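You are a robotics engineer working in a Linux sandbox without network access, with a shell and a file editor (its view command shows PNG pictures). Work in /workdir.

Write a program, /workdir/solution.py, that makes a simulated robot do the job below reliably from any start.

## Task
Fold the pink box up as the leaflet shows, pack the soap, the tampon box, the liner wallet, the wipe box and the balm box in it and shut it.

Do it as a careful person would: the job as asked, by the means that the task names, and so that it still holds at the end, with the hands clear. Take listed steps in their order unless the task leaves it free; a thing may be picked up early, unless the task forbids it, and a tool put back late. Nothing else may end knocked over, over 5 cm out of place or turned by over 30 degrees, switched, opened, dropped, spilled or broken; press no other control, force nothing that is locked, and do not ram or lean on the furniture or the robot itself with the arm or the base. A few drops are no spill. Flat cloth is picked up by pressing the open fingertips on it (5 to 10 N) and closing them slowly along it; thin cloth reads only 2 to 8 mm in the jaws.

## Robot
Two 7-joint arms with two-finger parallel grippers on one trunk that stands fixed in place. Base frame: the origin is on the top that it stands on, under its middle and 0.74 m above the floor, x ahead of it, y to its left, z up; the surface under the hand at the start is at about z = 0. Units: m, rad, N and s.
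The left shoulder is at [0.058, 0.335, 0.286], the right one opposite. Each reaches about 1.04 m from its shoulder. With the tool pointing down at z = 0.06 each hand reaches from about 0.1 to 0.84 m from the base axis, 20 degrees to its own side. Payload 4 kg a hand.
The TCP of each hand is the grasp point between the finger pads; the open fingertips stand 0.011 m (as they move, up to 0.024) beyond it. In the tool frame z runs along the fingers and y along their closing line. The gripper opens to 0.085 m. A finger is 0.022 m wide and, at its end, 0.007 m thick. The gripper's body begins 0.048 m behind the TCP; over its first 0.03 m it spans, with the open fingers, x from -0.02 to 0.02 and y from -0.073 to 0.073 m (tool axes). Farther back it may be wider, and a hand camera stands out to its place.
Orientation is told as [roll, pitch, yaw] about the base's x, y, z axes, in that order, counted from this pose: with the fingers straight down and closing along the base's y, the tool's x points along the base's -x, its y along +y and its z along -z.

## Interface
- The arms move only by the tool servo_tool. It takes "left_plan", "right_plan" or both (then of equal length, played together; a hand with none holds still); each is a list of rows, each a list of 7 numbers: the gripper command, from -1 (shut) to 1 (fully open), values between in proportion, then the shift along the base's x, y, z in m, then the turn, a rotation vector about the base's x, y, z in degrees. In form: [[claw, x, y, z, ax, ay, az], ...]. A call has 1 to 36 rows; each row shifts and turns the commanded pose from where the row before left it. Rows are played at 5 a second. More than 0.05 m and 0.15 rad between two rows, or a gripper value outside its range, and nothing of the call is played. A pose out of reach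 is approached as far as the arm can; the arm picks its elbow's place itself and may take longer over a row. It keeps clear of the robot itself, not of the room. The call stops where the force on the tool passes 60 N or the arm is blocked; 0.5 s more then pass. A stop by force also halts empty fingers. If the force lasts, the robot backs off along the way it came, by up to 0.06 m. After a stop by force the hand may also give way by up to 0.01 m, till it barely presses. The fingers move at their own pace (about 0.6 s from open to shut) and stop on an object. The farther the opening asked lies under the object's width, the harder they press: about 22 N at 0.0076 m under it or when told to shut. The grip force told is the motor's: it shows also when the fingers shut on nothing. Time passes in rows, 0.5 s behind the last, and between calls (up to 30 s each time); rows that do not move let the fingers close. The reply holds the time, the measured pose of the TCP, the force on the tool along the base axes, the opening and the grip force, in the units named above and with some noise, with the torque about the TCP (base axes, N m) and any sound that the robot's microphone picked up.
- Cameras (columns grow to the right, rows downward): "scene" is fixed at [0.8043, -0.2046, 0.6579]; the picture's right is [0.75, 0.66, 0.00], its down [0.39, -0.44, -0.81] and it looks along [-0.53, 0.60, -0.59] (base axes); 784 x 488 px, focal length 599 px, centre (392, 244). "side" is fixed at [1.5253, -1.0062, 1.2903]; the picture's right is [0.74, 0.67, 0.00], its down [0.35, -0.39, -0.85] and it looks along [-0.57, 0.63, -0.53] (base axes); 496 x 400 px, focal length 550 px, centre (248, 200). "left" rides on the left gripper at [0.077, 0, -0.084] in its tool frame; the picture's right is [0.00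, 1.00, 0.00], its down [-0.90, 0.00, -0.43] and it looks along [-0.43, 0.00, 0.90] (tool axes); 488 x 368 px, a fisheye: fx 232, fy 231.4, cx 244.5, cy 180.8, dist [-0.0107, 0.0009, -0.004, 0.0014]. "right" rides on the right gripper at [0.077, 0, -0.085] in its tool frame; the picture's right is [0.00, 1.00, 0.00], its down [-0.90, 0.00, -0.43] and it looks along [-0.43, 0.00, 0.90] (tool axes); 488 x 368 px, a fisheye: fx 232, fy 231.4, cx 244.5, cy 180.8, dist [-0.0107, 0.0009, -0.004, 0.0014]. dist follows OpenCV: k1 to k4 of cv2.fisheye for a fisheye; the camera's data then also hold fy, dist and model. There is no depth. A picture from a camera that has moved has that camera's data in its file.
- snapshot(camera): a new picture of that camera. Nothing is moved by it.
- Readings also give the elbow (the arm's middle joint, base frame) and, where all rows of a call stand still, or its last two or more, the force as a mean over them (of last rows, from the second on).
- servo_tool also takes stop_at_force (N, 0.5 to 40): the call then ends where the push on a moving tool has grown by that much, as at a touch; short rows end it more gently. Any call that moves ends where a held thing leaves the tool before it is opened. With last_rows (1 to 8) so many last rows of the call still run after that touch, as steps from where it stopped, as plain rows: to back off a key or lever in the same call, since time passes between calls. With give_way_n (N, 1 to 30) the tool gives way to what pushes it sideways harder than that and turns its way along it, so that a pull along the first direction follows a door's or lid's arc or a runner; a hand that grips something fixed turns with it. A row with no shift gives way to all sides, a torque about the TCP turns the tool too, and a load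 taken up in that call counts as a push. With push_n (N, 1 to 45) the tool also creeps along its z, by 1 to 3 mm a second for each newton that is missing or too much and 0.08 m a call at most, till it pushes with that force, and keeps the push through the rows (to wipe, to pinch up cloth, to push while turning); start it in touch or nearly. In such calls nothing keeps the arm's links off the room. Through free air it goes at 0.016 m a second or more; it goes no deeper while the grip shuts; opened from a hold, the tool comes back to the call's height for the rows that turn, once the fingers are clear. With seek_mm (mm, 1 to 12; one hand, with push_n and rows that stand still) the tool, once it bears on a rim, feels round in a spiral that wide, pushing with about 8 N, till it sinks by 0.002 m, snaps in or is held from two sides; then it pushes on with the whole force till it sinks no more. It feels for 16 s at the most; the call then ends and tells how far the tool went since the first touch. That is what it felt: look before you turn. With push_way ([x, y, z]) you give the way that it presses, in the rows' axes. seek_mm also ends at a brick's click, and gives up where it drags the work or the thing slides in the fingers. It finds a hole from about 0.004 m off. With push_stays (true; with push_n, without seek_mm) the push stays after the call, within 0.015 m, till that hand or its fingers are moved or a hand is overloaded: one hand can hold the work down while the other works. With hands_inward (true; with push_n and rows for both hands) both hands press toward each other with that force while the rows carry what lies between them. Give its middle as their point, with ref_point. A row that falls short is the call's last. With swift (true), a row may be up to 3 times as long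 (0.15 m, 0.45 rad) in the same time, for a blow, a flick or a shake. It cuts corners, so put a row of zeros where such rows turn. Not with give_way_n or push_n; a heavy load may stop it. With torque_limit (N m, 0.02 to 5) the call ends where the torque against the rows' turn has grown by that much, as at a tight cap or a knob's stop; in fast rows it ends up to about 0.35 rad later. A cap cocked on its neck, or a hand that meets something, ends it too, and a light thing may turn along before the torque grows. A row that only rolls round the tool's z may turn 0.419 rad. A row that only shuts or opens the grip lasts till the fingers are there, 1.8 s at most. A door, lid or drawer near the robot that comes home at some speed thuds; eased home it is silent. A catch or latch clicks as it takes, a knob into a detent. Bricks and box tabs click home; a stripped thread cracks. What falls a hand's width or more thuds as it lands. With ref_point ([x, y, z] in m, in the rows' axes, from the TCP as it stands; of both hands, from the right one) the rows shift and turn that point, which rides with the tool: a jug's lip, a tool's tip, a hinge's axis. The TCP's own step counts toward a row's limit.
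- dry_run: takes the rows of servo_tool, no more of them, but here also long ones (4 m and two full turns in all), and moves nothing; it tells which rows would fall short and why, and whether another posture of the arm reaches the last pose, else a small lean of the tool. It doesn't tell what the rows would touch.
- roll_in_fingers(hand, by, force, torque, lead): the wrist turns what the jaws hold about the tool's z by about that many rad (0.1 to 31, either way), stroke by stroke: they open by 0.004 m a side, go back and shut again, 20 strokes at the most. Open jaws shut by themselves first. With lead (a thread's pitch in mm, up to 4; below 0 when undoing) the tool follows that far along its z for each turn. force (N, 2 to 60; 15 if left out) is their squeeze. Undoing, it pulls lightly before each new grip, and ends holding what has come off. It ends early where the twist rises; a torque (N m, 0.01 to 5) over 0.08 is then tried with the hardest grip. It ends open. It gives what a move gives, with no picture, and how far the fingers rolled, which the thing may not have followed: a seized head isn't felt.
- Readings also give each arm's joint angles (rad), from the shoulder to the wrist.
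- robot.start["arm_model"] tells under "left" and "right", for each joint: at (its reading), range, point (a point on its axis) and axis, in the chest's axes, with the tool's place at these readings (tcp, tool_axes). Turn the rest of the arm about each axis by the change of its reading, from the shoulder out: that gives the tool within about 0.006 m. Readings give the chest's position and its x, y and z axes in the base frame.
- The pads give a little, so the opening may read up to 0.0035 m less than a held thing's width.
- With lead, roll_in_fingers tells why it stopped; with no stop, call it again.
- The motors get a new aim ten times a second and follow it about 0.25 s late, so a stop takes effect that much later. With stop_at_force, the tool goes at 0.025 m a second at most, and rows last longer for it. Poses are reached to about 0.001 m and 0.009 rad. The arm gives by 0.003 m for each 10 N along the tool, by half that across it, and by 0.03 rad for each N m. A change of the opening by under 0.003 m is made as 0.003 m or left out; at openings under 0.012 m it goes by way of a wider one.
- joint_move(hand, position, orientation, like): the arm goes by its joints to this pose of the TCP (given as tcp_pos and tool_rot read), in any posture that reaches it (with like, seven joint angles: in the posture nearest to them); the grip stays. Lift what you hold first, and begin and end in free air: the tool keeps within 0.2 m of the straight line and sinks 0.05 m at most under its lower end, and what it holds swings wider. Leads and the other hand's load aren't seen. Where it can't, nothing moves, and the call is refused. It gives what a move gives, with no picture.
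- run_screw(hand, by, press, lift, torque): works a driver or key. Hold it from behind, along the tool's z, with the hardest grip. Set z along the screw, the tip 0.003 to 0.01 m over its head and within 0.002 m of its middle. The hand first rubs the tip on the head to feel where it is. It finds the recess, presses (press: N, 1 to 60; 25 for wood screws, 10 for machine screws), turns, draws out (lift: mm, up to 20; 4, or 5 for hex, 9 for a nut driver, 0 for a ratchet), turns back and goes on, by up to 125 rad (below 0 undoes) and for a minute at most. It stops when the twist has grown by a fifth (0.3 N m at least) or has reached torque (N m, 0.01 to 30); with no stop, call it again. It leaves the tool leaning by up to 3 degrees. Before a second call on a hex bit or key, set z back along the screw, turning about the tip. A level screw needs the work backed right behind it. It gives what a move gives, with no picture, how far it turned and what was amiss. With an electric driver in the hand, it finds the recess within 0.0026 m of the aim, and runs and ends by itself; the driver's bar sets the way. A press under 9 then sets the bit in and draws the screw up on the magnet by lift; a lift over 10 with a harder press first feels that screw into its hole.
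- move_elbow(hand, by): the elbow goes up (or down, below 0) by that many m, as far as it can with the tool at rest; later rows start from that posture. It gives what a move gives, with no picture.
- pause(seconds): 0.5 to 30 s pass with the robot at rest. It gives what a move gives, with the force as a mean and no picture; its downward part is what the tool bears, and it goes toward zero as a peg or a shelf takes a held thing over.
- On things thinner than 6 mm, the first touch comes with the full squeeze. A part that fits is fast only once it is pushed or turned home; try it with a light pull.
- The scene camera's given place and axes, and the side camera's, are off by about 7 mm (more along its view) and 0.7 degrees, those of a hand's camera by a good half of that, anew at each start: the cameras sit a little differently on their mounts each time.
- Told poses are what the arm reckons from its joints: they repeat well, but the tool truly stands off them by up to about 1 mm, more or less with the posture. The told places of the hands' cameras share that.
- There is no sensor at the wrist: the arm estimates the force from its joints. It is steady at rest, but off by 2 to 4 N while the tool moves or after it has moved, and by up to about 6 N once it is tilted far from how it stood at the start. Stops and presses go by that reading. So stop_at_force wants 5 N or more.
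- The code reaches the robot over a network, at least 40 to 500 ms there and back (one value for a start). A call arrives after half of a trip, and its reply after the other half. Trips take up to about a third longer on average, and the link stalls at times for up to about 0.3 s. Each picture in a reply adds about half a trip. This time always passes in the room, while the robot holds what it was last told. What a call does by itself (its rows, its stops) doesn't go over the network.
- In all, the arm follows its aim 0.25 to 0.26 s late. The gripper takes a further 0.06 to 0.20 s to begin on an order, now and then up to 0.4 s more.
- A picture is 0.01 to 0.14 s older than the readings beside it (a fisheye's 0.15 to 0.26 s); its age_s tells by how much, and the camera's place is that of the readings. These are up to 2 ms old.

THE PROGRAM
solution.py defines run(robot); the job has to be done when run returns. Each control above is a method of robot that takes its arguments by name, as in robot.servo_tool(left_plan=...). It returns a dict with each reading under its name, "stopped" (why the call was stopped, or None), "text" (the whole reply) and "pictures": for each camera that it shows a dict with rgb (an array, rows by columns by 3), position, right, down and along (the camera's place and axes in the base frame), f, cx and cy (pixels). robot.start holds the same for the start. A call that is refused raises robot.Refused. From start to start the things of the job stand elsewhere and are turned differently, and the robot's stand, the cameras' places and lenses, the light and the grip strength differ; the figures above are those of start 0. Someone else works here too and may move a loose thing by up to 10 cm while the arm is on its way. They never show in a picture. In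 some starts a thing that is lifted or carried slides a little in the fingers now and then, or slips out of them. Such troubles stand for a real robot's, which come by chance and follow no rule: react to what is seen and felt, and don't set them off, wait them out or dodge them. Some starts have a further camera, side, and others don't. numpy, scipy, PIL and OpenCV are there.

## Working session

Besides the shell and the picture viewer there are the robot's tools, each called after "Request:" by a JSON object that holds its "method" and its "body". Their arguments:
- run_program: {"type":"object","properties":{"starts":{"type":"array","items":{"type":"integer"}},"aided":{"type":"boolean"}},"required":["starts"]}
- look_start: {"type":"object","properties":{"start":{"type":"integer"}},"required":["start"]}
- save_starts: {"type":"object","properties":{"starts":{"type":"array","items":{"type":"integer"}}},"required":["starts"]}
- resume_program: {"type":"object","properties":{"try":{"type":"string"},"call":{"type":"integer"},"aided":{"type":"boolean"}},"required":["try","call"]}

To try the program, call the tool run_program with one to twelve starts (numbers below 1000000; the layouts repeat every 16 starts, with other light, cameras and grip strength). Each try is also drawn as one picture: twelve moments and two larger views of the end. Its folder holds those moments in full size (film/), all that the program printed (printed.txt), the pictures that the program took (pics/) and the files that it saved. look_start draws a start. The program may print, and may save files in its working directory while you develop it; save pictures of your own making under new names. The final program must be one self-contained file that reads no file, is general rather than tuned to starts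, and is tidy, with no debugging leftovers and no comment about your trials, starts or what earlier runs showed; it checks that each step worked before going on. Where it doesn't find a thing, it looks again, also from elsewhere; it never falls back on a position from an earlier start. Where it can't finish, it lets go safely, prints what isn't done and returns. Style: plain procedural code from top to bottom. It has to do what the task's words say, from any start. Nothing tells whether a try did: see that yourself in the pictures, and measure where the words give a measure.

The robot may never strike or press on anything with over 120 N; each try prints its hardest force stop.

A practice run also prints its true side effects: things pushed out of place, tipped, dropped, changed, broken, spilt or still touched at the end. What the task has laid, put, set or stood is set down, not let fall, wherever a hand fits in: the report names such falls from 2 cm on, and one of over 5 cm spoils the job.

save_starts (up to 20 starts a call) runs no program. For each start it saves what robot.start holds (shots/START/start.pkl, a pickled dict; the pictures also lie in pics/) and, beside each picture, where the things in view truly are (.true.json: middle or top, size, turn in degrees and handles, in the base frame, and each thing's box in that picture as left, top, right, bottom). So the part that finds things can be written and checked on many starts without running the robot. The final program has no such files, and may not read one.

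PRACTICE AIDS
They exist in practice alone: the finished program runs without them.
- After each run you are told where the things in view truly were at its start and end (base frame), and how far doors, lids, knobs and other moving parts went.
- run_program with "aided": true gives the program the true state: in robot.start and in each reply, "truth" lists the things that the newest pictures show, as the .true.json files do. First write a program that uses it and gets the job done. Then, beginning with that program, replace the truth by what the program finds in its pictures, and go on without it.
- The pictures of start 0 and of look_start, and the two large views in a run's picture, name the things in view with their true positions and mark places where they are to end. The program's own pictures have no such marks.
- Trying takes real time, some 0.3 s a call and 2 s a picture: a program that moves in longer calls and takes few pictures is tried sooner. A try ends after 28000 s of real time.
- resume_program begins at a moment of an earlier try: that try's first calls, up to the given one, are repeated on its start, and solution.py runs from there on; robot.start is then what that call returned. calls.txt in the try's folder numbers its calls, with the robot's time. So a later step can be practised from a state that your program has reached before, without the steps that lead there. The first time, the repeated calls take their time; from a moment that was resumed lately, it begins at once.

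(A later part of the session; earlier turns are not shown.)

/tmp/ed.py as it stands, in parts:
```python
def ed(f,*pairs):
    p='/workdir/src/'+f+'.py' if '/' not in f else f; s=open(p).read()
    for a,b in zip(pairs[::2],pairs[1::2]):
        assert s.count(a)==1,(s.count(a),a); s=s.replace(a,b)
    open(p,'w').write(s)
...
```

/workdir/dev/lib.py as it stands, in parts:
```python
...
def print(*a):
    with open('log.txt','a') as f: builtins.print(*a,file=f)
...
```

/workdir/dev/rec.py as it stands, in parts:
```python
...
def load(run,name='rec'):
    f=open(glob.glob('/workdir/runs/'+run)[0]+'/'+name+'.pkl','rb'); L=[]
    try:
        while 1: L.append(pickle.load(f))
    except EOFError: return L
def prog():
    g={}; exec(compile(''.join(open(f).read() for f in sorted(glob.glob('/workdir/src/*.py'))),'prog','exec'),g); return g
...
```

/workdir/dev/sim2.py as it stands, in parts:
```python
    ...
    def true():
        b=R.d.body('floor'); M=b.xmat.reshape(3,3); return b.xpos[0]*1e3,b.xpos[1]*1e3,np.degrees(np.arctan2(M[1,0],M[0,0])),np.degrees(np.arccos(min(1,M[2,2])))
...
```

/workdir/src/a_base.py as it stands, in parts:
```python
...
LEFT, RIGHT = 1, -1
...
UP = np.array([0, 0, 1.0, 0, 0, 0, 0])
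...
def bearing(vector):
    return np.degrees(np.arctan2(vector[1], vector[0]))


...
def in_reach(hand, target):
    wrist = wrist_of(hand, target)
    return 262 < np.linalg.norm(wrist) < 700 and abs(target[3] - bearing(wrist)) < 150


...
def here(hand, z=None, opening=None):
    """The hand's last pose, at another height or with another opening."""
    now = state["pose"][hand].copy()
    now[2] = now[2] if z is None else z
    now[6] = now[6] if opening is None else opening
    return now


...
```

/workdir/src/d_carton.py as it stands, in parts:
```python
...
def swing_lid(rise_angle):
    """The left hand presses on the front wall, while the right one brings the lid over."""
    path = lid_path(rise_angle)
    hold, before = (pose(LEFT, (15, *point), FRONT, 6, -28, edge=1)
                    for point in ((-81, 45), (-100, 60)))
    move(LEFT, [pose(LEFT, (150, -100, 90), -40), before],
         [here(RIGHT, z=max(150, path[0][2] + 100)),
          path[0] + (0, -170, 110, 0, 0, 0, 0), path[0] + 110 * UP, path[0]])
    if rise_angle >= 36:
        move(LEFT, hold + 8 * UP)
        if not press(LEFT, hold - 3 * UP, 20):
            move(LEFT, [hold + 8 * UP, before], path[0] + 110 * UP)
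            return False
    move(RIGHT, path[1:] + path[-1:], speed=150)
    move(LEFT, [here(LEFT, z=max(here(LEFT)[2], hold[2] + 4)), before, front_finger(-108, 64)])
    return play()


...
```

```bash
cd /workdir; cat src/c_things.py
```

```text
# ----------------------------------------------------------------- looking

def survey():
    """Pictures of the whole table from both hands, from three sides."""
    views = []
    rise(130)
    for left, right in (((340, 520, 250, 90), (330, 130, 250, 90)),
                        ((340, 480, 250, 0), (290, 150, 190, 0)),
                        ((340, 370, 190, -90), (330, -50, 250, -90))):
        move(LEFT, left + (0, 0, OPEN), right + (0, 0, OPEN))
        views += [snapshot(hand) for hand in HANDS]
    return views


def find_everything():
    """Find the flat carton and the things, and calibrate the hands' cameras on the carton."""
    views = [dict(state["robot"].start["pictures"][NAME[hand]], hand=hand) for hand in HANDS]
    for _ in range(3):
        views += survey()
        state["mount"] = {hand: np.zeros(6) for hand in HANDS}
        state["grey"] = {hand: table_grey([view for view in views if view["hand"] == hand])
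                         for hand in HANDS}
        views = [segment(view) for view in views]
        blank = rough_place(views, {"name": "box"}, 3, range(-90, 270, 6))
        state["box"] = fit(views, blank, PLACE, calibrate=True)
        state["things"] = {name: find_thing(views, name) for name in SIZE}
        if state["box"]["match"] > 0.85 and all(state["things"].values()):
            return
        views = []
    raise RuntimeError("the flat box and the five things were not all found")


def rest_pose(hand):
    """Beside the box, out of the other hand's way."""
    x, y = place_of(state["box"])
    return np.array([max(x, 350), y + 260 * hand, 150, 90 * hand, 0, 0, here(hand)[6]])


def locate(view, folds):
    """Update the box's place and the angles of the named creases; False if it is not there."""
    box = fit([view], state["box"], PLACE)
    for name in folds:
        box = best_of([view], box, [{}] + [{name: angle} for angle in range(0, 101, 10)])
    box = fit([view], box, {**PLACE, **dict.fromkeys(folds, 8)})
    if box["match"] > 0.85:
        state["box"] = box
    return box["match"] > 0.85


def look(hand, *folds, y=0):
    """Look at the box from above, and measure the angles of the named creases."""
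    for attempt in range(3):
        rise(75)
        above = [pose(hand, (-10, y, 165 + 25 * attempt), out=out, opening=OPEN)
                 for out in range(0, 31, 3)]
        move(hand, first_in_reach(hand, above), rest_pose(-hand))
        view = picture(hand)
        if locate(view, folds):
            return [state["box"][name] for name in folds]
        views = [segment(view) for view in survey()] if attempt else [view]
        yaws = state["box"]["yaw"] + np.arange(-48, 49, 6)
        state["box"] = rough_place(views, state["box"], 10, yaws)
    raise RuntimeError("the box is not to be seen in the shape that it should have")


# -------------------------------------------------------------- the things

# For each thing, its place in the box and the offset at which it comes down.
SLOT = {"soap": ((-8, -23), (0, 0)), "tampon box": ((-71, -16), (-5, 0)),
        "liner wallet": ((45, 31), (0, 7)), "wipe box": ((-30, 35), (-3, 7)),
        "balm box": ((63, -23), (5, 0))}

# Places beside the work area, where things are put out of the way.
SIDINGS = {RIGHT: [(365, -325), (410, -250), (315, -250), (315, -325), (410, -325)],
           LEFT: [(370, 480), (370, 400), (370, 570)]}
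WORK_HALF_WIDTH = 205


def hand_for(thing):
    return LEFT if thing["y"] > 150 else RIGHT


def footprint(thing):
    corners = dense([(-1, -1), (1, -1), (1, 1), (-1, 1)], 0.25) * thing["size"][:2] / 2
    return turned(corners, thing["yaw"]) + place_of(thing)


def clearance(points, name):
    """The least distance of the points from the other things and from the box's walls."""
    blocks = [(place_of(thing), thing["yaw"], thing["size"][:2])
              for thing in state["things"].values() if thing["name"] != name]
    if state["box"].get("front wall", 0) > 45:
        walls = [((0, -71), (226, 10))]
        walls += [((111.5 * s, 0), (3, 148)) for s in HANDS]
        walls += [((86 * s, 71), (51, 3)) for s in HANDS]
        blocks += [(to_base(middle), frame_yaw(), size) for middle, size in walls]
    return min((abs(turned(points - middle, -yaw)) - np.divide(size, 2)).max(axis=1).min()
               for middle, yaw, size in blocks)


def finger_points(grip):
    """Points around the two fingers, seen from above."""
    points = [(x, s * (grip[6] / 2 + y)) for x in (-11, 0, 11) for y in (0, 5, 10, 15)
              for s in HANDS]
    return turned(points, grip[3]) + grip[:2]


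def lies_flat(thing):
    return thing["size"] == SIZE[thing["name"]] and np.hypot(thing["pitch"], thing["roll"]) < 7


def grip_pose(thing, heading, lean, opening):
    """Jaws around a thing, with the wrist leaning along the heading."""
    height = thing["size"][2]
    z = thing["z"] - height / 2 + max(height - 14, 3 + HALF_FINGER * sin(abs(lean)))
    return np.r_[place_of(thing), z, heading, lean * toward(heading), min(OPEN, opening)]


def choose_grip(hand, thing):
    """The best heading and lean to take a thing with, and its width across the jaws.

    The jaws never close on its two broad faces, or it could not be laid flat.
    """
    grips = []
    for quarter in range(4):
        heading, across = wrap(thing["yaw"] + 90 * quarter), 1 - quarter % 2
        width = thing["size"][across]
        awkward = (22 * (width != SIZE[thing["name"]][1]) + 150 * abs(thing_axes(thing)[2, across])
                   + abs(heading - here(hand)[3]) / 20)
        for lean in range(-33, 34, 3):
            grip = grip_pose(thing, heading, lean, width + 16)
            if width in SIZE[thing["name"]][:2] and in_reach(hand, grip):
                cramped = max(0, 3 - clearance(finger_points(grip), thing["name"]))
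                grips.append((awkward + abs(lean) + 10 * cramped, heading, lean, width))
    if not grips:
        raise RuntimeError("the %s is out of reach" % thing["name"])
    return min(grips)[1:]


def travel(hand, target, other=None):
    """Queue a straight move that is bent outward where it would pass close to the shoulder."""
    path = np.linspace(here(hand), target, 5)
    shoulder = state["shoulder"][hand][:2]
    radius = np.linalg.norm(path[:, :2] - shoulder, axis=1)
    least = np.minimum(np.linspace(radius[0], radius[-1], 5), 275)
    path[:, :2] = shoulder + (path[:, :2] - shoulder) * np.maximum(1, least / radius)[:, None]
    move(hand, path[1:] if np.any(least > radius + 1) else target, other)


def search(name):
    """Look all over the table for a thing that is not where it was."""
    views = [segment(view) for view in survey()]
    thing = find_thing(views, name)
    if not thing:
        raise RuntimeError("the %s was not found" % name)
    state["things"][name] = thing
    move_both(rest_pose)


def approach(name):
    """Hover over a thing till it is seen to lie where it was expected; gives hand and grip."""
    for _ in range(6):
        thing = state["things"][name]
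        hand = hand_for(thing)
        heading, lean, _ = choose_grip(hand, thing)
        hover = drawn_back(grip_pose(thing, heading, lean, OPEN), 85)
        rise(90)
        if np.linalg.norm(here(-hand)[:2] - hover[:2]) < 300:
            move(-hand, [370, thing["y"] - 320 * hand, 150, -90 * hand, 0, 0, OPEN])
        travel(hand, hover)
        views = [picture(hand)]
        seen = find_thing(views, name)
        if not seen or seen["match"] < 0.9 or not lies_flat(seen):
            for aside in (-55, 55):
                move(hand, hover + np.r_[turned((-80, aside), heading), 50, 0, 0, 0, 0])
                views.append(picture(hand))
            seen = find_thing(views, name, may_lean=True)
        if not seen or seen["match"] < 0.5:
            search(name)
            continue
        state["things"][name] = seen
        grip = choose_grip(hand, seen)
        if np.linalg.norm(place_of(seen) - place_of(thing)) < 12 and abs(grip[0] - heading) < 20:
            return hand, grip
    raise RuntimeError("the %s could not be made out" % name)


def holds(hand, width):
    return abs(gap(hand) - width + 1) < 4.5


def pick_up(hand, name, heading, lean, width):
    """Take a thing and lift it just over the others; False if it is not in the jaws."""
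    around = grip_pose(state["things"][name], heading, lean, width + 16)
    around[6] += 2 * np.clip(clearance(finger_points(around), name) + 5, -4, 0)
    move(hand, around + 55 * UP)
    move(hand, around, speed=90)
    if play():
        move(hand, [here(hand, opening=width - 10)] * 3)
        play()
        if holds(hand, width):
            move(hand, here(hand) + 33 * UP, speed=120)
            return play(carrying=True) and holds(hand, width)
    move(hand, [here(hand, opening=around[6])] * 3)
    play()
    return False


def put_down(hand, width, target, beside):
    """Lower the held thing beside the target, slide it there and let go."""
    move(hand, [beside + 2 * UP, target], speed=80)
    arrived = play(carrying=True) and holds(hand, width)
    move(hand, [here(hand, opening=width + 5)] * 3)
    move(hand, here(hand, z=90))
    return arrived


def over_walls(hand, target):
    """Queue the carrying of a thing to above the target: low, and higher only at the box."""
    path = np.linspace(here(hand), target, 21)
    high = np.all(abs(to_box(path[:, :2]) - (0, 90)) < (205, 255), axis=1)
    high &= state["box"].get("front wall", 0) > 45
    tallest = max(thing["size"][2] for thing in state["things"].values())
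    path[:, 2] = target[2] + np.where(high, 68, tallest + 7)
    steps = np.flatnonzero(high[1:] != high[:-1])
    for index in sorted({0, *steps, *(steps + 1), 20}):
        travel(hand, path[index])


def carry(hand, name, grip, target, offset=(0, 0)):
    """Take a thing and set it down at a pose; if that fails, find out where it is."""
    width = grip[2]
    home = grip_pose(state["things"][name], *grip[:2], target[6])
    beside = target + np.r_[offset, 0, 0, 0, 0, 0]
    if pick_up(hand, name, *grip):
        over_walls(hand, beside)
        if play(carrying=True) and holds(hand, width):
            if put_down(hand, width, target, beside):
                return True
        elif holds(hand, width):
            over_walls(hand, home)
            put_down(hand, width, home, home)
    elif holds(hand, width):
        put_down(hand, width, home, home)
    move(hand, [here(hand, z=90), here(hand, z=170, opening=OPEN)])
    seen = find_thing([picture(hand)], name)
    if seen and seen["match"] > 0.6:
        state["things"][name] = seen
    else:
        search(name)
    return False


def set_aside(hand, name, grip):
    """Lay a thing flat on a free place beside the work area, where it is easy to take."""
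    thing, (heading, lean, width) = state["things"][name], grip
    up = thing_axes(thing)[:, 2]
    a, b, c = SIZE[name]
    tilt = bearing((up[2], up[:2] @ toward(heading))) + 90 * (thing["size"][2] != c)
    righted = lean - np.clip(lean - tilt, -50, max(lean, 20))
    z = (((a + b - width) * abs(sin(tilt - righted)) + c * abs(cos(tilt - righted))) / 2
         + (grip_pose(thing, *grip)[2] - thing["z"]) * cos(righted))
    options = []
    for rank, place in enumerate(SIDINGS[hand]):
        for quarters in range(3):
            facing = 90 * hand * (1 - quarters)
            moved = level_thing(name, place, facing + 90 * (width == a))
            target = grip_pose(moved, facing, lean - righted, width + 16)
            if in_reach(hand, target):
                room = clearance(np.vstack([footprint(moved), finger_points(target)]), name)
                cost = rank + quarters / 4 + 20 * abs(cos(moved["yaw"])) - 10 * min(room, 6)
                options.append((cost, target, moved))
    if not options:
        raise RuntimeError("there is no place for the %s within reach" % name)
    _, target, moved = min(options, key=lambda option: option[0])
    target[2], target[6] = z, width - 10
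    done = carry(hand, name, grip, target)
    if done:
        state["things"][name] = moved
    return done


def clear_work_area():
    """Put aside the things that lie where the box is to be folded."""
    for _ in range(10):
        in_the_way = [thing for thing in state["things"].values()
                      if abs(footprint(thing)[:, 1]).min() < WORK_HALF_WIDTH]
        if in_the_way:
            name = min(in_the_way, key=lambda thing: thing["y"])["name"]
            hand, grip = approach(name)
            set_aside(hand, name, grip)
            continue
        rise(90)
        move(RIGHT, (320, -110, 220, -90, 0, 0, OPEN))
        view = picture(RIGHT)
        for name in SIZE:
            seen = find_thing([view], name)
            if seen and seen["match"] > 0.75 and hand_for(seen) == RIGHT:
                state["things"][name] = seen
        if all(abs(footprint(thing)[:, 1]).min() >= WORK_HALF_WIDTH
               for thing in state["things"].values()):
            return
    raise RuntimeError("the work area could not be cleared")


def is_packed(thing):
    """Whether a thing lies flat on the box's floor, in its own place."""
    miss = to_box(place_of(thing)) - SLOT[thing["name"]][0]
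    return (lies_flat(thing) and thing["z"] < 24 and np.all(abs(miss) < 7)
            and abs(to_box(footprint(thing))[:, 0]).max() < 100
            and abs(wrap(thing["yaw"] - frame_yaw(), 180)) < 12)


def pack(hand, name, grip):
    """Put a thing in its place in the box, and see how it lies there."""
    (slot, offset), (_, lean, width) = SLOT[name], grip
    packed = level_thing(name, to_base(slot), frame_yaw(), ground=3)
    target = grip_pose(packed, frame_yaw() - 90 + 90 * hand, lean, width - 10)
    if not carry(hand, name, grip, target, turned(offset, frame_yaw())):
        return False
    move(hand, pose(hand, (hand * slot[0] - 45, 0, 130), opening=OPEN))
    view = picture(hand)
    seen = locate(view, ()) and find_thing([view], name)
    state["things"][name] = seen or packed
    return bool(seen) and seen["match"] > 0.78


def pack_things():
    """Pack the things in their order. After a mishap, those in the box are checked again."""
    state["box"].update({"floor": 0, "back wall": 14, "lid": 3})
    look(LEFT, "back wall", "flap", y=30)
    centre_box()
    look(LEFT, y=30)
    waiting = list(SIZE)
    for _ in range(30):
        rise(90)
        move_both(rest_pose)
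        if not waiting:
            return
        name = waiting[0]
        hand, grip = approach(name)
        thing = state["things"][name]
        if not is_packed(thing):
            handy = lies_flat(thing) and grip[2] == SIZE[name][1] and abs(grip[1]) < 16
            if not (pack if handy else set_aside)(hand, name, grip):
                look(hand, y=30)
                waiting = list(SIZE)
                continue
        if is_packed(state["things"][name]):
            waiting.remove(name)
    raise RuntimeError("the things could not all be put in their places")
```

```bash
cd /workdir; cat dev/tk.py; sed -n 1,200p dev/sim2.py | cut -c1-220; cat dev/dbg.py | cut -c1-240
```

```text
# tk.py variant.py N 'P1' 'P2' ..  |  tk.py variant.py -K dt 'P'
import sys,time,pickle,os,copy; sys.path.insert(0,'/workdir/dev')
from sim2 import *
from multiprocessing import Pool
SW=os.environ.get('SW')
def rnd(k):
    r=np.random.default_rng(k); u=r.uniform; mt=u(.22,.7)
    return dict(mufin=u(.3,1.1),mutab=mt,mucard=mt*u(.7,1),My=u(.95,1.6),err=(u(-3,3),u(-3.5,3.5),u(-.7,.7)),flap=u(44,54),wing=u(90,100),edge=.46),r.uniform(-2,2,(2,3))
def one(a):
    k,v,extra,Ps=a; p,off=rnd(k); H=int(os.environ.get('HALF',0)); g,R=make(x=376,extra=extra,**p,**(dict(bw=51,lid=51) if H else {})); S=g['state']
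    for h,o in zip((1,-1),off): S['aim'][h]=(S['aim'][h][0]+o,S['aim'][h][1])
    g['move_both'](lambda h: [g['pose'](h, (170, 10, 150), opening=85)]); g['play']()
    R.peak*=0
    if v and SW: trace(g,R,v,at=(.33,0,.1),span=.34)
    g['swing_lid'](78 if H else 163); out=[]
    if v and SW: film(R); return
    if abs(g['ang']('back wall')-90)>8 or abs(R.d.body('floor').xpos[0]-.376)>.008: return None
    if v: print({k:np.round(v,2).tolist() for k,v in p.items()},off.round().tolist()); trace(g,R,v,at=(.41,0,.07),span=.16)
    for P in Ps:
        rd,wr=os.pipe()
        if not os.fork():
            g['P'].update(eval('dict(%s)'%P)); g['tuck_lid'](); g['press_lid'](); g['leave_lid'](); g['play']()
            if v: film(R); sys.stdout.flush()
            os.write(wr,pickle.dumps((180-g['ang']('lid')-g['ang']('back wall')<4 and g['ang']('lid flap')>75,R.peak.round()))); os._exit(0)
        os.close(wr); out.append(pickle.loads(os.read(rd,9999))); os.close(rd); os.wait()
    return out
if __name__=='__main__':
    extra=open(sys.argv[1]).read(); N=int(sys.argv[2])
    if sys.argv[2][0]=='-': print(one((-N,float(sys.argv[3]),extra,sys.argv[4:] or ['']))); sys.exit()
    Ps=sys.argv[3:] or ['']
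    with Pool(2) as pl: o=pl.map(one,[(k,0,extra,Ps) for k in range(N)],1)
    print('swing failed',[k for k,x in enumerate(o) if not x])
    for i,P in enumerate(Ps):
        pk=np.array([x[i][1] for x in o if x]); F=[(k,round(rnd(k)[0]['mufin'],1),round(rnd(k)[0]['mutab'],1)) for k,x in enumerate(o) if x and not x[i][0]]
        print(P,'| fails',len(F),str(F[:7]).replace(' ',''),'peak',pk.mean(0).round()[:3],pk.max(0).round()[:3],flush=True)
# local model with the new API:  from sim2 import *; g,R=make(load='x', mufin=..)
import sys,glob,numpy as np,cv2,mujoco
sys.path.insert(0,'/workdir/dev'); import sim
from sim import Robot,PAR,ITEMS,Rot
DEF=dict(PAR)
AB={'left side':'LS','right side':'RS','left front ear':'LFE','right front ear':'RFE','left back ear':'LBE','right back ear':'RBE','front wall':'FW','wall top':'WT','inner wall':'IW','back wall':'BW','lid':'LID','left li
def setj(R,n,rest,q=None):
    i=R.J.index(n); R.d.qpos[R.qi[i]]=np.radians(rest if q is None else q); R.qmax[i]=np.radians(rest)/.57+.42 if rest>0 else 0
def make(stage='packed',x=377,err=(0,0,0),extra='',flap=52,wing=94,bw=14,lid=3,**par):
    PAR.update(DEF); PAR.update(rev=1); PAR.update(par)
    R=Robot((x/1e3,0,90))
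    for n in R.J:
        if 'side' in n: setj(R,n,86,86 if stage=='ears' else 90)
        if 'ear' in n: setj(R,n,89)
    if stage!='ears':
        for n in('front wall','wall top','inner wall'): setj(R,n,50,90)
        R.d.eq_active[-3:]=1
    if stage=='packed':
        setj(R,'back wall',bw); setj(R,'lid',lid); setj(R,'lid flap',flap); setj(R,'left lid wing',wing); setj(R,'right lid wing',wing)
        mujoco.mj_forward(R.m,R.d); b=R.d.body('floor')
        for n,p in zip(ITEMS,[(-8,-23),(-71,-16),(45,31),(-30,35),(63,-21)]):
            a=R.m.jnt_qposadr[R.m.body(n).jntadr[0]]; R.d.qpos[a:a+3]=b.xpos+b.xmat.reshape(3,3)@[p[0]/1e3,p[1]/1e3,.002+ITEMS[n][0][2]/2e3]; R.d.qpos[a+3:a+7]=b.xquat
    R.idle(.4); R.start=R.read()
    R.start['arm_model']={h:{'point':[0,[.058,y,0]]} for h,y in(('left',.335),('right',-.335))}; R.start['chest position']=[0,0,.286]
    g={}; exec(compile(''.join(open(f).read() for f in sorted(glob.glob('/workdir/src/*.py')))+'\n'+extra,'prog','exec'),g)
    g['wake_up'](R); S=g['state']
    def ang(n): return np.degrees(R.d.qpos[R.qi[R.J.index(n)]])
    def true():
        b=R.d.body('floor'); M=b.xmat.reshape(3,3); return b.xpos[0]*1e3,b.xpos[1]*1e3,np.degrees(np.arctan2(M[1,0],M[0,0])),np.degrees(np.arccos(min(1,M[2,2])))
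    def nm(k): return {'flap':'lid flap'}.get(k,k) if isinstance(k,str) else ('right ' if k[1]>0 else 'left ')+k[0].replace('wing','lid wing')
    def locate(view,folds):
        t=true(); S['box'].update(x=t[0]+err[0],y=t[1]+err[1],yaw=t[2]+err[2])
        for k in folds: S['box'][k]=t[3] if k=='floor' else ang(nm(k))
        return True
    S['box']={'name':'box'}; S['things']={}; locate(None,[k for k in g['PANELS'] if k!='floor']); g['locate']=locate; g['picture']=lambda h:g['play']()
    def rep(keys=('back wall','lid','lid flap')):
        t=true(); s='box(%.0f %.0f y%.0f t%.0f)'%(*g['to_box'](np.array(t[:2])),t[2]-S['box']['yaw'],t[3]); r=R.read()
        for h in('left','right'):
            f=r[h+'_ft_force']; s+=' %s(%.0f %.0f %.0f)'%(h[0],f[1],-f[0],f[2])
        return (s+' '+' '.join('%s=%.0f'%(AB[k],ang(k)) for k in keys)).replace('-0 ','0 ').replace('-0)','0)')
    g['rep']=rep; g['ang']=ang; R.peak=np.zeros(4); st=R.step
    def step(n):
        st(n); R.peak=np.maximum(R.peak,[*(np.linalg.norm((R.d.body(h).xpos-R.cmd[h][0])*[1800,1800,2400]+250*R.d.qvel[R.m.joint(h+'0').dofadr[0]:][:3]) for h in('left','right')),ang('lid flap'),true()[0]])
    R.step=step
    return g,R
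def fine(g,R,names,shots=True,**kw):
    m=g['move']
    def move(*a,**k):
        m(*a,**k); f=sys._getframe(1)
        if f.f_code.co_name in names:
            g['play'](); print(len(R.film),g['rep'](**kw),R.contacts() if shots else '')
            if shots: R.shot(str(len(R.film)),az=90,el=8,at=(.39,0,.08),span=.3,size=(320,260))
    g['move']=move
def film(R):
    F=R.film+[R.film[0]*0]*(-len(R.film)%4); cv2.imwrite('/tmp/film.png',np.vstack([np.hstack(F[i:i+4]) for i in range(0,len(F),4)]))
def trace(g,R,every=1.0,shots=True,az=90,el=8,at=(.39,0,.08),span=.3,**kw):
    st=R.step; T=[R.d.time]
    def step(n):
        st(n)
        if R.d.time>T[0]:
            T[0]+=every; print(len(R.film),g['rep'](**kw),R.contacts() if shots==2 else ''); R.shot(str(len(R.film)),az=az,el=el,at=at,span=span,size=(320,260)) if shots else R.film.append(0)
    R.step=step


# ======== debug wrapper (dev only)
import pickle as _pk, sys as _sys, time as _time, traceback as _tb
_D={'T':{},'seen':[],'n':0,'last':{}}
def _log(*a):
    with open('log.txt','a') as f: print(*a,file=f)
_AB={'left side':('LS',('side',-1)),'right side':('RS',('side',1)),'left front ear':('LFE',('front ear',-1)),'right front ear':('RFE',('front ear',1)),'left back ear':('LBE',('back ear',-1)),'right back ear':('RBE',('back ear',1)),'front wa
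_SH={k:a for a,k in _AB.values()}
def _truebox():
    b=_D['T']['pink box']; c=np.array(b['centre'])*1000; yaw=b['yaw']; ex=toward(yaw); ey=toward(yaw+90); num=0; den=1e4
    for n in _D['seen']:
        t=_D['T'][n]
        for k in ('centre','pivot'):
            if n[9:] in ['front wall','wall top','inner wall','back wall','lid','lid flap']: d=np.array(t[k][:2])*1000-c[:2]; num+=-(d@ex)*(d@ey); den+=(d@ey)**2
            if n[9:] in ['left side','right side']: d=np.array(t[k][:2])*1000-c[:2]; num+=(d@ex)*(d@ey); den+=(d@ex)**2
    return c,yaw+np.degrees(num/den),b['tilt']
def _boxs(always=False):
    s=''
    if 'pink box' in _D['seen'] and 'box' in state:
        c,yaw,t=_truebox(); d=to_box(c[:2]); dy=wrap(yaw-state['box']['yaw'])
        if always or max(*abs(d),abs(c[2]-1.5),abs(dy)*2,t)>2.5: s+=' box(%.0f %.0f y%.1f%s)'%(*d,dy,' t%.0f'%t if t>1 else '')
    for n,(a,_) in _AB.items():
        if 'pink box '+n in _D['seen']:
            v=_D['T']['pink box '+n]['now']
            if abs(v-_D['last'].get(a,0))>=2: s+=' %s=%.0f'%(a,v); _D['last'][a]=v
    return s
def _who():
    f=_sys._getframe(1); L=[]
    while f: L.append(f.f_code.co_name); f=f.f_back
    return [n for n in L if n[0] not in '_<' and n not in('play','move','snapshot','picture','servo_tool','pause','locate','find_thing','settle','move_elbow')][0]
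class _Rob:
    def __init__(s,r): s.r=r; s.start=r.start; s.Refused=r.Refused; s._take(r.start)
    def _take(s,r):
        _D['seen']=[]
        for t in r.get('truth') or []: _D['T'][t['name']]=t; _D['seen'].append(t['name'])
        with open('rec.pkl','ab') as f: _pk.dump(dict({k:v for k,v in r.items() if k not in('pictures','text','arm_model')},n=_D['n'],who=_who(),st={k:state.get(k) for k in('aim','pose','box','shoulder')}),f)
        if r.get('heard'): _log('  heard',r['heard'])
        if r.get('stopped'): _log('  STOP',r['stopped'][:110])
        for l in r['text'].split('\n'):
            if 'out of reach' in l: _log('  REACH',l[:20],l[58:170])
        return r
    def snapshot(s,**k): _D['n']+=1; return s._take(s.r.snapshot(**k))
    def move_elbow(s,**k):
        _D['n']+=1; h=k['hand']; e=state['reply'][h+'_elbow']; r=s.r.move_elbow(**k); _log('  elbow',h[0],'+%.0f'%(1e3*(r[h+'_elbow'][2]-e[2]))); return s._take(dict(r,text=''))
    def pause(s,**k): _D['n']+=1; return s._take(s.r.pause(**k))
    def servo_tool(s,**k):
        _D['n']+=1; r=s._take(s.r.servo_tool(**k)); state['reply']=r; t=''
        if 'box' in state:
            for h in HANDS:
                p=1000*reading(h,'tcp_pos'); R=Rotation.from_euler('xyz',reading(h,'tool_rot')).as_matrix()@TOOL_DOWN; p=p+R[:,2]*tip_length(min(85,gap(h))); f=reading(h,'ft_force')
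                if p[2]<70 or np.linalg.norm(f)>8 or r.get('stopped') or 1<gap(h)<12: t+=' %s(%.0f %.0f %.0f|%.0f %.0f %.0f|w%.0f)'%(NAME[h][0].upper(),*to_box(p[:2]),p[2],*turned(f[:2],-frame_yaw()),f[2],gap(h))
        t+=_boxs()
        if t: _log(('[%d|%.0f] %s%s'%(_D['n'],r['time_s'],_who(),t)).replace('-0 ','0 ').replace('-0|','0|'))
        return r
_locate,_find=locate,find_thing
def _keep(view):
    with open('views.pkl','ab') as f: _pk.dump(dict(n=_D['n'],who=_who(),view={k:(cv2.imencode('.png',v)[1] if k=='rgb' else v) for k,v in view.items() if k not in('masks','glare','hidden')},st={k:state.get(k) for k in('box','mount','grey',
_snap=snapshot
def snapshot(hand):
    v=_snap(hand); _keep(v); return v
def locate(view,folds):
    ok=_locate(view,folds); b=state['box']
    _log(('  see %s m%.2f (%.0f %.0f %.1f) '%(ok,b['match'],b['x'],b['y'],b['yaw'])+' '.join('%s~%.0f'%(_SH.get(k,k),b[k]) for k in folds)+_boxs(True)).replace('-0 ','0 ')); return ok
def find_thing(views,name,*a,**k):
    t=_find(views,name,*a,**k); s='  %s %s: '%(_who(),name[:4])
    if t:
        s+='(%.0f %.0f %.0f) h%d m%.2f'%(t['x'],t['y'],t['yaw'],t['size'][2],t['match'])
        if name in _D['T']: u=_D['T'][name]; s+=' err(%.0f %.0f %.0f) z%.0f'%(t['x']-1000*u['centre'][0],t['y']-1000*u['centre'][1],wrap(t['yaw']-u['yaw']-90*(name[0]=='t'),180),1000*u['centre'][2])
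    if _who()!='clear_work_area' or t: _log(s.replace('-0 ','0 '))
    return t
def _wrapstep(i,f):
    def _g():
        play(); _log('== %d %s call %d t %.0f cpu %.0f'%(i,f.__name__,_D['n'],state['reply']['time_s'],_time.process_time()))
        _pk.dump((_D['n'],{k:v for k,v in state.items() if k not in('robot','reply')}),open('stage%d.pkl'%i,'wb'))
        if i>=globals().get('_END',99): raise RuntimeError('dev end')
        try: f()
        except Exception as e: _log('FAIL',repr(e) if isinstance(e,RuntimeError) else _tb.format_exc()); raise
        if i==0: _log('  blank m%.2f'%state['box']['match'],_boxs(True),'grip',reading(1,'grip_force'))
        if i==len(_ALL)-1: _log('DONE')
    return _g
_ALL=[(t,_wrapstep(i,f)) for i,(t,f) in enumerate(STEPS)]
_run,_wake=run,wake_up
def wake_up(robot):
    if '_RES' not in globals(): return _wake(robot)
    _D['n'],st=_pk.loads(_RES); state.update(st,robot=robot); wait(.5)
def run(robot):
    STEPS[:]=_ALL[globals().get('_FROM',0):]; r=_Rob(robot); _run(r)
    if '_ELBOW' in globals():
        for h in HANDS: r._take(robot.move_elbow(hand=NAME[h],by=0.2))
```

```bash
cd /workdir; python3 -c "
import pickle,numpy as np
s=pickle.load(open('shots/0/start.pkl','rb'))
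np.set_printoptions(precision=4,suppress=True)
for h in ('left','right'):
    m=s['arm_model'][h]
    print(h,{k:np.array(v) for k,v in m.items()})
"; nproc; cat dev/ed.py; cat dev/lg.sh
```

```text
left {'at': array([-0.4056,  0.4103,  0.4238,  1.4635, -0.1707,  1.3055, -2.2988]), 'range': array([[-3.0543,  3.0543],
       [-2.1991,  2.1991],
       [-3.0543,  3.0543],
       [ 0.0349,  2.5307],
       [-3.0543,  3.0543],
       [-2.042 ,  2.042 ],
       [-3.0543,  3.0543]]), 'point': array([[ 0.06  ,  0.33  , -0.1283],
       [ 0.0579,  0.3349,  0.    ],
       [ 0.1325,  0.3739,  0.193 ],
       [ 0.2141,  0.4026,  0.3848],
       [ 0.3523,  0.5484,  0.3289],
       [ 0.4204,  0.6246,  0.301 ],
       [ 0.4204,  0.6244,  0.1335]]), 'axis': array([[ 0.    ,  0.    , -1.    ],
       [-0.3946,  0.9189,  0.    ],
       [ 0.3665,  0.1574,  0.917 ],
       [-0.7062,  0.6888,  0.1641],
       [ 0.6415,  0.7205, -0.2633],
       [-0.7468,  0.6651,  0.0002],
       [-0.001 , -0.0008, -1.    ]]), 'slides': array([False, False, False, False, False, False, False]), 'tcp': array([ 0.4202,  0.6242, -0.0085]), 'tool_axes': array([[-1.    , -0.0005,  0.001 ],
       [-0.0005,  1.    , -0.0008],
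       [-0.001 , -0.0008, -1.    ]])}
right {'at': array([ 0.8964,  0.4587,  0.0232,  1.3256, -0.0108,  1.3577,  2.2674]), 'range': array([[-3.0543,  3.0543],
       [-2.1991,  2.1991],
       [-3.0543,  3.0543],
       [ 0.0349,  2.5307],
       [-3.0543,  3.0543],
       [-2.042 ,  2.042 ],
       [-3.0543,  3.0543]]), 'point': array([[ 0.06  , -0.33  , -0.1283],
       [ 0.0642, -0.3334,  0.    ],
       [ 0.1273, -0.2646,  0.1887],
       [ 0.1806, -0.1877,  0.3772],
       [ 0.3065, -0.0275,  0.333 ],
       [ 0.3729,  0.052 ,  0.3106],
       [ 0.3727,  0.0521,  0.1432]]), 'axis': array([[ 0.    ,  0.    ,  1.    ],
       [-0.7811,  0.6244,  0.    ],
       [-0.2765, -0.3458, -0.8966],
       [-0.7679,  0.6405, -0.0103],
       [-0.6277, -0.7491,  0.2117],
       [-0.7665,  0.6423,  0.0003],
       [ 0.0004,  0.    ,  1.    ]]), 'slides': array([False, False, False, False, False, False, False]), 'tcp': array([0.3726, 0.0521, 0.0011]), 'tool_axes': array([[-1.    ,  0.001 ,  0.0004],
       [ 0.001 ,  1.    ,  0.    ],
       [-0.0004,  0.    , -1.    ]])}
2
def ed(f,*pairs):
    p='/workdir/src/'+f+'.py' if '/' not in f else f; s=open(p).read()
    for a,b in zip(pairs[::2],pairs[1::2]):
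        assert s.count(a)==1,(s.count(a),a); s=s.replace(a,b)
    open(p,'w').write(s)
def fn(f,name,new):
    import re
    p='/workdir/src/'+f+'.py'; s=open(p).read(); m=re.search(r'^def %s\(.*?\n\n\n'%name,s,re.S|re.M); assert m,name
    open(p,'w').write(s[:m.start()]+(new.strip('\n')+'\n\n\n' if new else '')+s[m.end():])
#!/bin/bash
# last n runs' logs
for d in $(ls -d /workdir/runs/*/ | sort -V | tail -${1:-1}); do echo "== $d"; cat $d/log.txt; done
```

```bash
cd /workdir; grep -h -B1 -A1 REACH runs/034_start7/log.txt | head -8 | cut -c1-200; cat dev/rec.py; python3 - <<'E'
import sys; sys.path.insert(0,'dev')
from rec import *
import numpy as np
np.set_printoptions(precision=2,suppress=True,linewidth=200)
import glob
from scipy.spatial.transform import Rotation
mx=[]
for d in glob.glob('runs/034*'):
    R=load(d.split('/')[-1],'rec')
    for r in R[1:]:
        for h,s in(('left',1),('right',-1)):
            if h+'_tcp_pos' not in r: continue
            A=Rotation.from_euler('xyz',r[h+'_tool_rot']).as_matrix()@np.diag([-1.,1,-1])
            w=1000*np.array(r[h+'_tcp_pos'])-309.5*A[:,2]-r['st']['shoulder'][s]
            mx.append((np.linalg.norm(w),d[-7:],r['n'],r['who'],h,np.array(r[h+'_joint angles'])))
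mx.sort(key=lambda a:a[0])
seen=set()
for a in mx[::-1]:
    if (a[3],a[4]) not in seen and a[0]>660: seen.add((a[3],a[4])); print(round(a[0]),*a[1:])
seen=set()
for a in mx:
    if (a[3],a[4]) not in seen and a[0]<285: seen.add((a[3],a[4])); print(round(a[0]),*a[1:])
E
```

```text
== 2 fold_sides call 33 t 62 cpu 6
  REACH right hand out of re  row 23 (row 23: joint 4 at its end (1 is at the shoulder); short by 0.008 m and 0.0 rad)
  see True m0.97 (327 325 90.3)  box(1 1 y0.2)
--
[38|81] fold_side LS=66
  REACH right hand out of re  row 7 (row 7: joint 4 at its end (1 is at the shoulder); short by 0.008 m and 0.0 rad)
  see True m0.97 (327 326 90.5) LS~65 box(0 0 y0.3)
--
import pickle,glob,numpy as np,cv2
def load(run,name='rec'):
    f=open(glob.glob('/workdir/runs/'+run)[0]+'/'+name+'.pkl','rb'); L=[]
    try:
        while 1: L.append(pickle.load(f))
    except EOFError: return L
def prog():
    g={}; exec(compile(''.join(open(f).read() for f in sorted(glob.glob('/workdir/src/*.py'))),'prog','exec'),g); return g
def view(g,v):
    g['state'].update(v['st']); return g['segment'](dict(v['view'],rgb=cv2.imdecode(v['view']['rgb'],1)))
def swivel(r,h):
    n={1:'left',-1:'right'}[h]; from scipy.spatial.transform import Rotation as R
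    A=R.from_euler('xyz',r[n+'_tool_rot']).as_matrix(); s=r['st']['shoulder'][h]; w=1e3*np.array(r[n+'_tcp_pos'])+A[:,2]*312-s; e=1e3*np.array(r[n+'_elbow'])-s
    u=w/np.linalg.norm(w); side=np.cross([0,0,1],u); side/=np.linalg.norm(side); up=np.cross(u,side); return np.degrees(np.arctan2(e@side,e@up))
736 _start7 34 look right [ 1.19  1.27  0.6   0.03 -0.6   1.83 -2.75]
702 _start3 76 fold_back left [ 0.26  1.38 -0.36  0.64 -0.12  1.79 -2.08]
233 _start3 183 press right [-0.91  0.36 -1.79  2.53  0.45  0.59 -1.91]
261 _start0 38 press left [-0.42  0.56 -0.1   2.47 -0.59  0.24 -0.52]
265 start10 13 pick_up right [ 1.72  0.74  0.41  2.48  0.27  0.36 -2.62]
266 _start8 39 fold_side left [-0.07  0.55  0.1   2.46 -0.87  0.31 -0.35]
268 _start2 31 put_down right [ 0.59  0.54  0.39  2.45 -0.84  0.26 -0.99]
273 _start0 140 pick_up left [-0.93  0.53 -0.05  2.43  0.12  0.25  0.01]
277 _start2 30 carry right [ 0.76  0.45  0.6   2.43 -0.66  0.41 -1.16]
284 _start8 91 look_at_wing left [ 1.29  0.56  0.33  2.43 -1.24  0.25 -1.36]
285 _start8 93 fold_wing left [ 1.31  0.56  0.35  2.42 -1.2   0.26 -1.4 ]
```

```bash
cd /workdir; grep -h -i "wipe" runs/034_start10/log.txt | cut -c1-200; tail -4 runs/034_start10/log.txt | cut -c1-200; python3 - <<'E'
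import sys,json,glob; sys.path.insert(0,'dev')
import numpy as np
for k in range(16):
    T={}
    for f in glob.glob('shots/%d/pics/*.true.json'%k):
        j=json.load(open(f)); j=j if isinstance(j,list) else j.get('things',j)
        for t in j: T[t['name']]=t
    s=''
    for n in ('soap','tampon box','liner wallet','wipe box','balm box'):
        if n in T:
            c=np.array(T[n]['centre'])*1000; sh=(58,335) if c[1]>150 else (64,-333); s+=' %s(%d %d %d r%d)'%(n[0],c[0],c[1],T[n]['yaw'],np.hypot(*(c[:2]-sh)))
    print(k,s)
E
```

```text
  find_everything wipe: (153 364 72) h20 m0.90 err(0 1 -1) z10
  clear_work_area wipe: (154 370 74) h20 m0.90 err(1 7 1) z10
FAIL RuntimeError('the wipe box is out of reach')
[142|366] put_down R(45 32 8|0 2 -2|w49)
  see True m0.98 (373 2 89.6)  box(0 1 y0.3)
  pack line: (340 47 90) h18 m0.99 err(-1 0 -0) z12
FAIL RuntimeError('the wipe box is out of reach')
0  s(370 85 54 r518) t(174 107 171 r453) l(279 47 -72 r436) w(314 567 -108 r345) b(220 529 44 r252)
1  s(439 100 -61 r572) t(160 20 -116 r365) l(304 -11 -84 r401) w(326 533 137 r333) b(340 664 10 r433)
2  s(434 73 146 r549) t(238 25 -13 r398) l(432 -129 150 r420) w(382 519 -49 r372) b(259 562 162 r303)
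3  s(132 73 62 r411) t(230 -52 -77 r326) l(352 28 -122 r461) w(354 472 -126 r326) b(443 509 -116 r422)
4  s(338 -88 148 r367) t(165 -156 158 r203) l(315 14 -71 r428) w(405 599 -3 r436) b(336 460 140 r304)
5  s(229 -133 -156 r259) t(428 -27 -32 r475) l(271 -18 -164 r376) w(460 575 -140 r468) b(365 564 37 r383)
6  s(108 13 23 r348) t(345 34 49 r462) l(449 38 -91 r534) w(447 605 63 r473) b(346 611 -103 r398)
7  s(412 60 -134 r524) t(200 99 107 r452) l(372 -39 -17 r425) w(407 584 -63 r428) b(173 588 68 r277)
8  s(212 -56 76 r314) t(393 52 -156 r506) l(391 -59 68 r426) w(387 478 179 r358) b(204 571 82 r277)
9  s(420 67 -83 r535) t(315 -46 -27 r381) l(254 -179 -20 r244) w(260 591 -78 r326) b(429 555 118 r431)
10  s(301 -105 -23 r328) t(396 -187 35 r362) l(187 -209 124 r174) w(153 363 73 r99) b(303 392 139 r251)
11  s(370 -2 -47 r450) t(284 -34 -12 r371) l(253 -181 90 r242) w(265 495 -45 r261) b(285 576 4 r331)
12  s(404 -11 -25 r468) t(284 -9 -76 r391) l(263 -187 -40 r246) w(194 551 27 r255) b(312 659 -89 r411)
13  s(284 -123 -31 r304) t(273 -33 -167 r365) l(92 -63 180 r271) w(390 465 22 r356) b(226 606 105 r318)
14  s(322 3 6 r423) t(239 -88 135 r301) l(399 -97 -55 r409) w(218 465 -112 r206) b(380 600 104 r417)
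15  s(403 -108 -95 r406) t(320 -4 1 r416) l(163 -10 66 r337) w(343 512 56 r335) b(211 488 133 r216)
```

```bash
cd /workdir; python3 - <<'E'
import sys; sys.path.insert(0,'dev')
from rec import *
np.set_printoptions(precision=1,suppress=True,linewidth=200)
g=prog(); n,st=pickle.load(open('runs/034_start10/stage7.pkl','rb')); g['state'].update(st)
t=st['things']['wipe box']; print(t,st['shoulder'])
for l in (27,30,33,36,39,42):
    p=g['grip_pose'](t,t['yaw']-90,l,82); w=g['wrist_of'](1,p); print(l,w,np.linalg.norm(w))
for k in range(16):
    s=pickle.load(open('shots/%d/start.pkl'%k,'rb')); print(k,1e3*np.array(s['chest position']),1e3*np.array(s['arm_model']['left']['point'][0]),end='; ')
E
```

```text
{'name': 'wipe box', 'x': np.float64(152.8852277304476), 'y': np.float64(363.99332338592), 'z': np.float64(10.0), 'yaw': np.float64(71.89655706979244), 'pitch': 0, 'roll': 0, 'size': (66, 44, 20), 'match': np.float64(0.901571546732837)} {1: array([ 63.1, 334.4, 285.9]), -1: array([  63.7, -334. ,  285.9])}
27 [232.2 -17.   16.1] 233.36214724958444
30 [246.6 -21.7   8.4] 247.71021904676124
33 [260.6 -26.3  -0.1] 261.9380917704138
36 [274.2 -30.7  -9.5] 276.02570012870916
39 [287.2 -34.9 -19.5] 289.95565621445724
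42 [299.7 -39.  -30.3] 303.7126640969026
0 [  0.   -0.1 285.7] [  60.   330.  -128.3]; 1 [ -0.1   0.  285.9] [  60.   330.  -128.3]; 2 [ -0.    0.  285.8] [  60.   330.  -128.3]; 3 [  0.   -0.  285.8] [  60.   330.  -128.3]; 4 [  0.    0.  285.6] [  60.   330.  -128.3]; 5 [  0.    0.2 285.6] [  60.   330.  -128.3]; 6 [ -0.1  -0.  285.7] [  60.   330.  -128.3]; 7 [  0.    0.2 285.8] [  60.   330.  -128.3]; 8 [  0.1  -0.1 285.7] [  60.   330.  -128.3]; 9 [  0.   -0.  285.8] [  60.   330.  -128.3]; 10 [  0.1   0.  285.9] [  60.   330.  -128.3]; 11 [ -0.   -0.  285.9] [  60.   330.  -128.3]; 12 [  0.   -0.  285.8] [  60.   330.  -128.3]; 13 [ -0.   -0.1 285.7] [  60.   330.  -128.3]; 14 [ -0.2   0.  285.8] [  60.   330.  -128.3]; 15 [  0.2  -0.1 285.8] [  60.   330.  -128.3]; 
```

```bash
cd /workdir; python3 - <<'E'
import sys; sys.path.insert(0,'dev')
from ed import *
ed('a_base','262 < np.linalg.norm(wrist) < 700 and abs(target[3] - bearing(wrist)) < 150','258 < np.linalg.norm(wrist) < 700 and abs(target[3] - bearing(wrist)) < 160')
ed('c_things','range(-33, 34, 3)','range(-42, 43, 3)')
ed('d_carton','''         [here(RIGHT, z=max(150, path[0][2] + 100)),
          path[0] + (0, -170, 110, 0, 0, 0, 0), path[0] + 110 * UP, path[0]])''','''         [here(RIGHT, z=240), path[0] + (240 - path[0][2]) * UP, path[0]])''')
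E
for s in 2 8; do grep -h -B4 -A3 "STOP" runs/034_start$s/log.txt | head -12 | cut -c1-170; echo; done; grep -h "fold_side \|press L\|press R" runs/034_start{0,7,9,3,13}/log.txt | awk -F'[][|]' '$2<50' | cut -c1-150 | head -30
```

```text
== 2 fold_sides call 33 t 61 cpu 6
  see True m0.98 (374 302 91.3)  box(-1 -2 y-0.2)
[36|70] press L(24 0 5|-1 1 21|w0) R(-174 0 8|0 2 1|w0)
[37|72] press L(24 0 5|-1 2 29|w0) R(-174 0 8|0 2 1|w0)
  STOP stopped in row 10 (left hand): the force on the tool passed its limit at 60 N (the readings are from after the
[38|74] fold_side L(25 0 5|0 -1 1|w0) R(-162 -1 19|0 2 1|w0) box(4 -3 y0.1) LS=4
[39|77] look box(4 -3 y0.1)
  see True m0.98 (376 308 91.4) LS~7 box(-2 -1 y-0.1)

  clear_work_area tamp: (314 -251 91) h26 m0.94 err(-1 1 1) z13
== 2 fold_sides call 35 t 69 cpu 7
  see True m0.96 (304 280 77.8)  box(-3 -3 y-0.1)
[38|79] press L(24 0 4|-1 3 24|w0) R(-174 0 8|-1 1 1|w0) box(-3 -3 y-0.1)
  STOP stopped in row 6 (left hand): the force on the tool passed its limit at 60 N (the readings are from after the 
[39|80] fold_side L(26 0 5|-2 0 2|w0) R(-167 -1 0|0 -2 1|w0) box(3 -4 y-0.5)
[40|84] look box(3 -4 y-0.4)
  see True m0.96 (306 285 77.5) LS~2 box(-2 -2 y-0.1)

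[37|85] press L(25 0 4|-1 2 22|w0) R(-174 0 8|-1 2 0|w0)
[38|86] press L(25 0 4|-1 3 29|w0) R(-174 0 9|-1 2 0|w0)
[39|94] fold_side LS=66
[46|115] press L(174 0 8|0 -1 -1|w0) R(-24 1 5|-1 5 16|w0)
[47|117] press L(174 0 9|-1 -1 -1|w0) R(-24 0 5|-3 7 27|w0)
[48|124] fold_side box(-2 -3 y0.7) RS=66
[36|72] press L(25 0 4|0 0 23|w0) R(-174 0 8|1 1 -2|w0)
[37|73] press L(25 0 4|0 1 30|w0) R(-174 0 8|1 1 -2|w0)
[38|81] fold_side LS=66
[45|102] press L(174 0 8|1 0 1|w0) R(-24 1 5|-4 4 15|w0)
[46|104] press L(174 0 8|1 0 1|w0) R(-24 1 4|-6 6 26|w0)
[47|111] fold_side RS=67
[37|73] press L(24 0 4|-1 0 23|w0) R(-174 -1 8|0 0 -1|w0)
[38|74] press L(24 1 4|-2 1 29|w0) R(-174 -1 8|0 0 -1|w0)
[39|82] fold_side LS=66
[46|102] press L(174 0 8|-1 0 -1|w0) R(-24 0 5|-3 4 20|w0)
[47|103] press L(174 0 8|-1 0 -1|w0) R(-24 0 5|-4 6 28|w0)
[48|110] fold_side RS=67
[36|73] press L(24 1 4|-1 3 20|w0) R(-173 0 8|-1 0 -1|w0)
[37|73] press L(24 1 4|-1 5 28|w0) R(-173 0 8|-1 0 -2|w0)
[38|81] fold_side box(3 -2 y0.5) LS=66
[45|101] press L(174 0 7|-1 -1 1|w0) R(-24 0 4|-2 3 16|w0) box(4 4 y0.4)
[46|102] press L(174 0 8|-1 -1 1|w0) R(-24 0 4|-4 6 27|w0) box(4 4 y0.4)
[47|109] fold_side box(2 4 y1.1) RS=67
[36|70] press L(24 2 6|-2 2 23|w0) R(-174 0 9|2 0 -1|w0)
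[37|71] press L(24 2 6|-2 2 30|w0) R(-174 0 9|2 1 -2|w0)
[38|79] fold_side LS=67
[45|100] press L(174 0 8|-1 2 0|w0) R(-24 1 5|-4 5 19|w0)
[46|101] press L(174 0 9|-1 2 -1|w0) R(-24 1 5|-5 6 26|w0)
[47|109] fold_side RS=66
```

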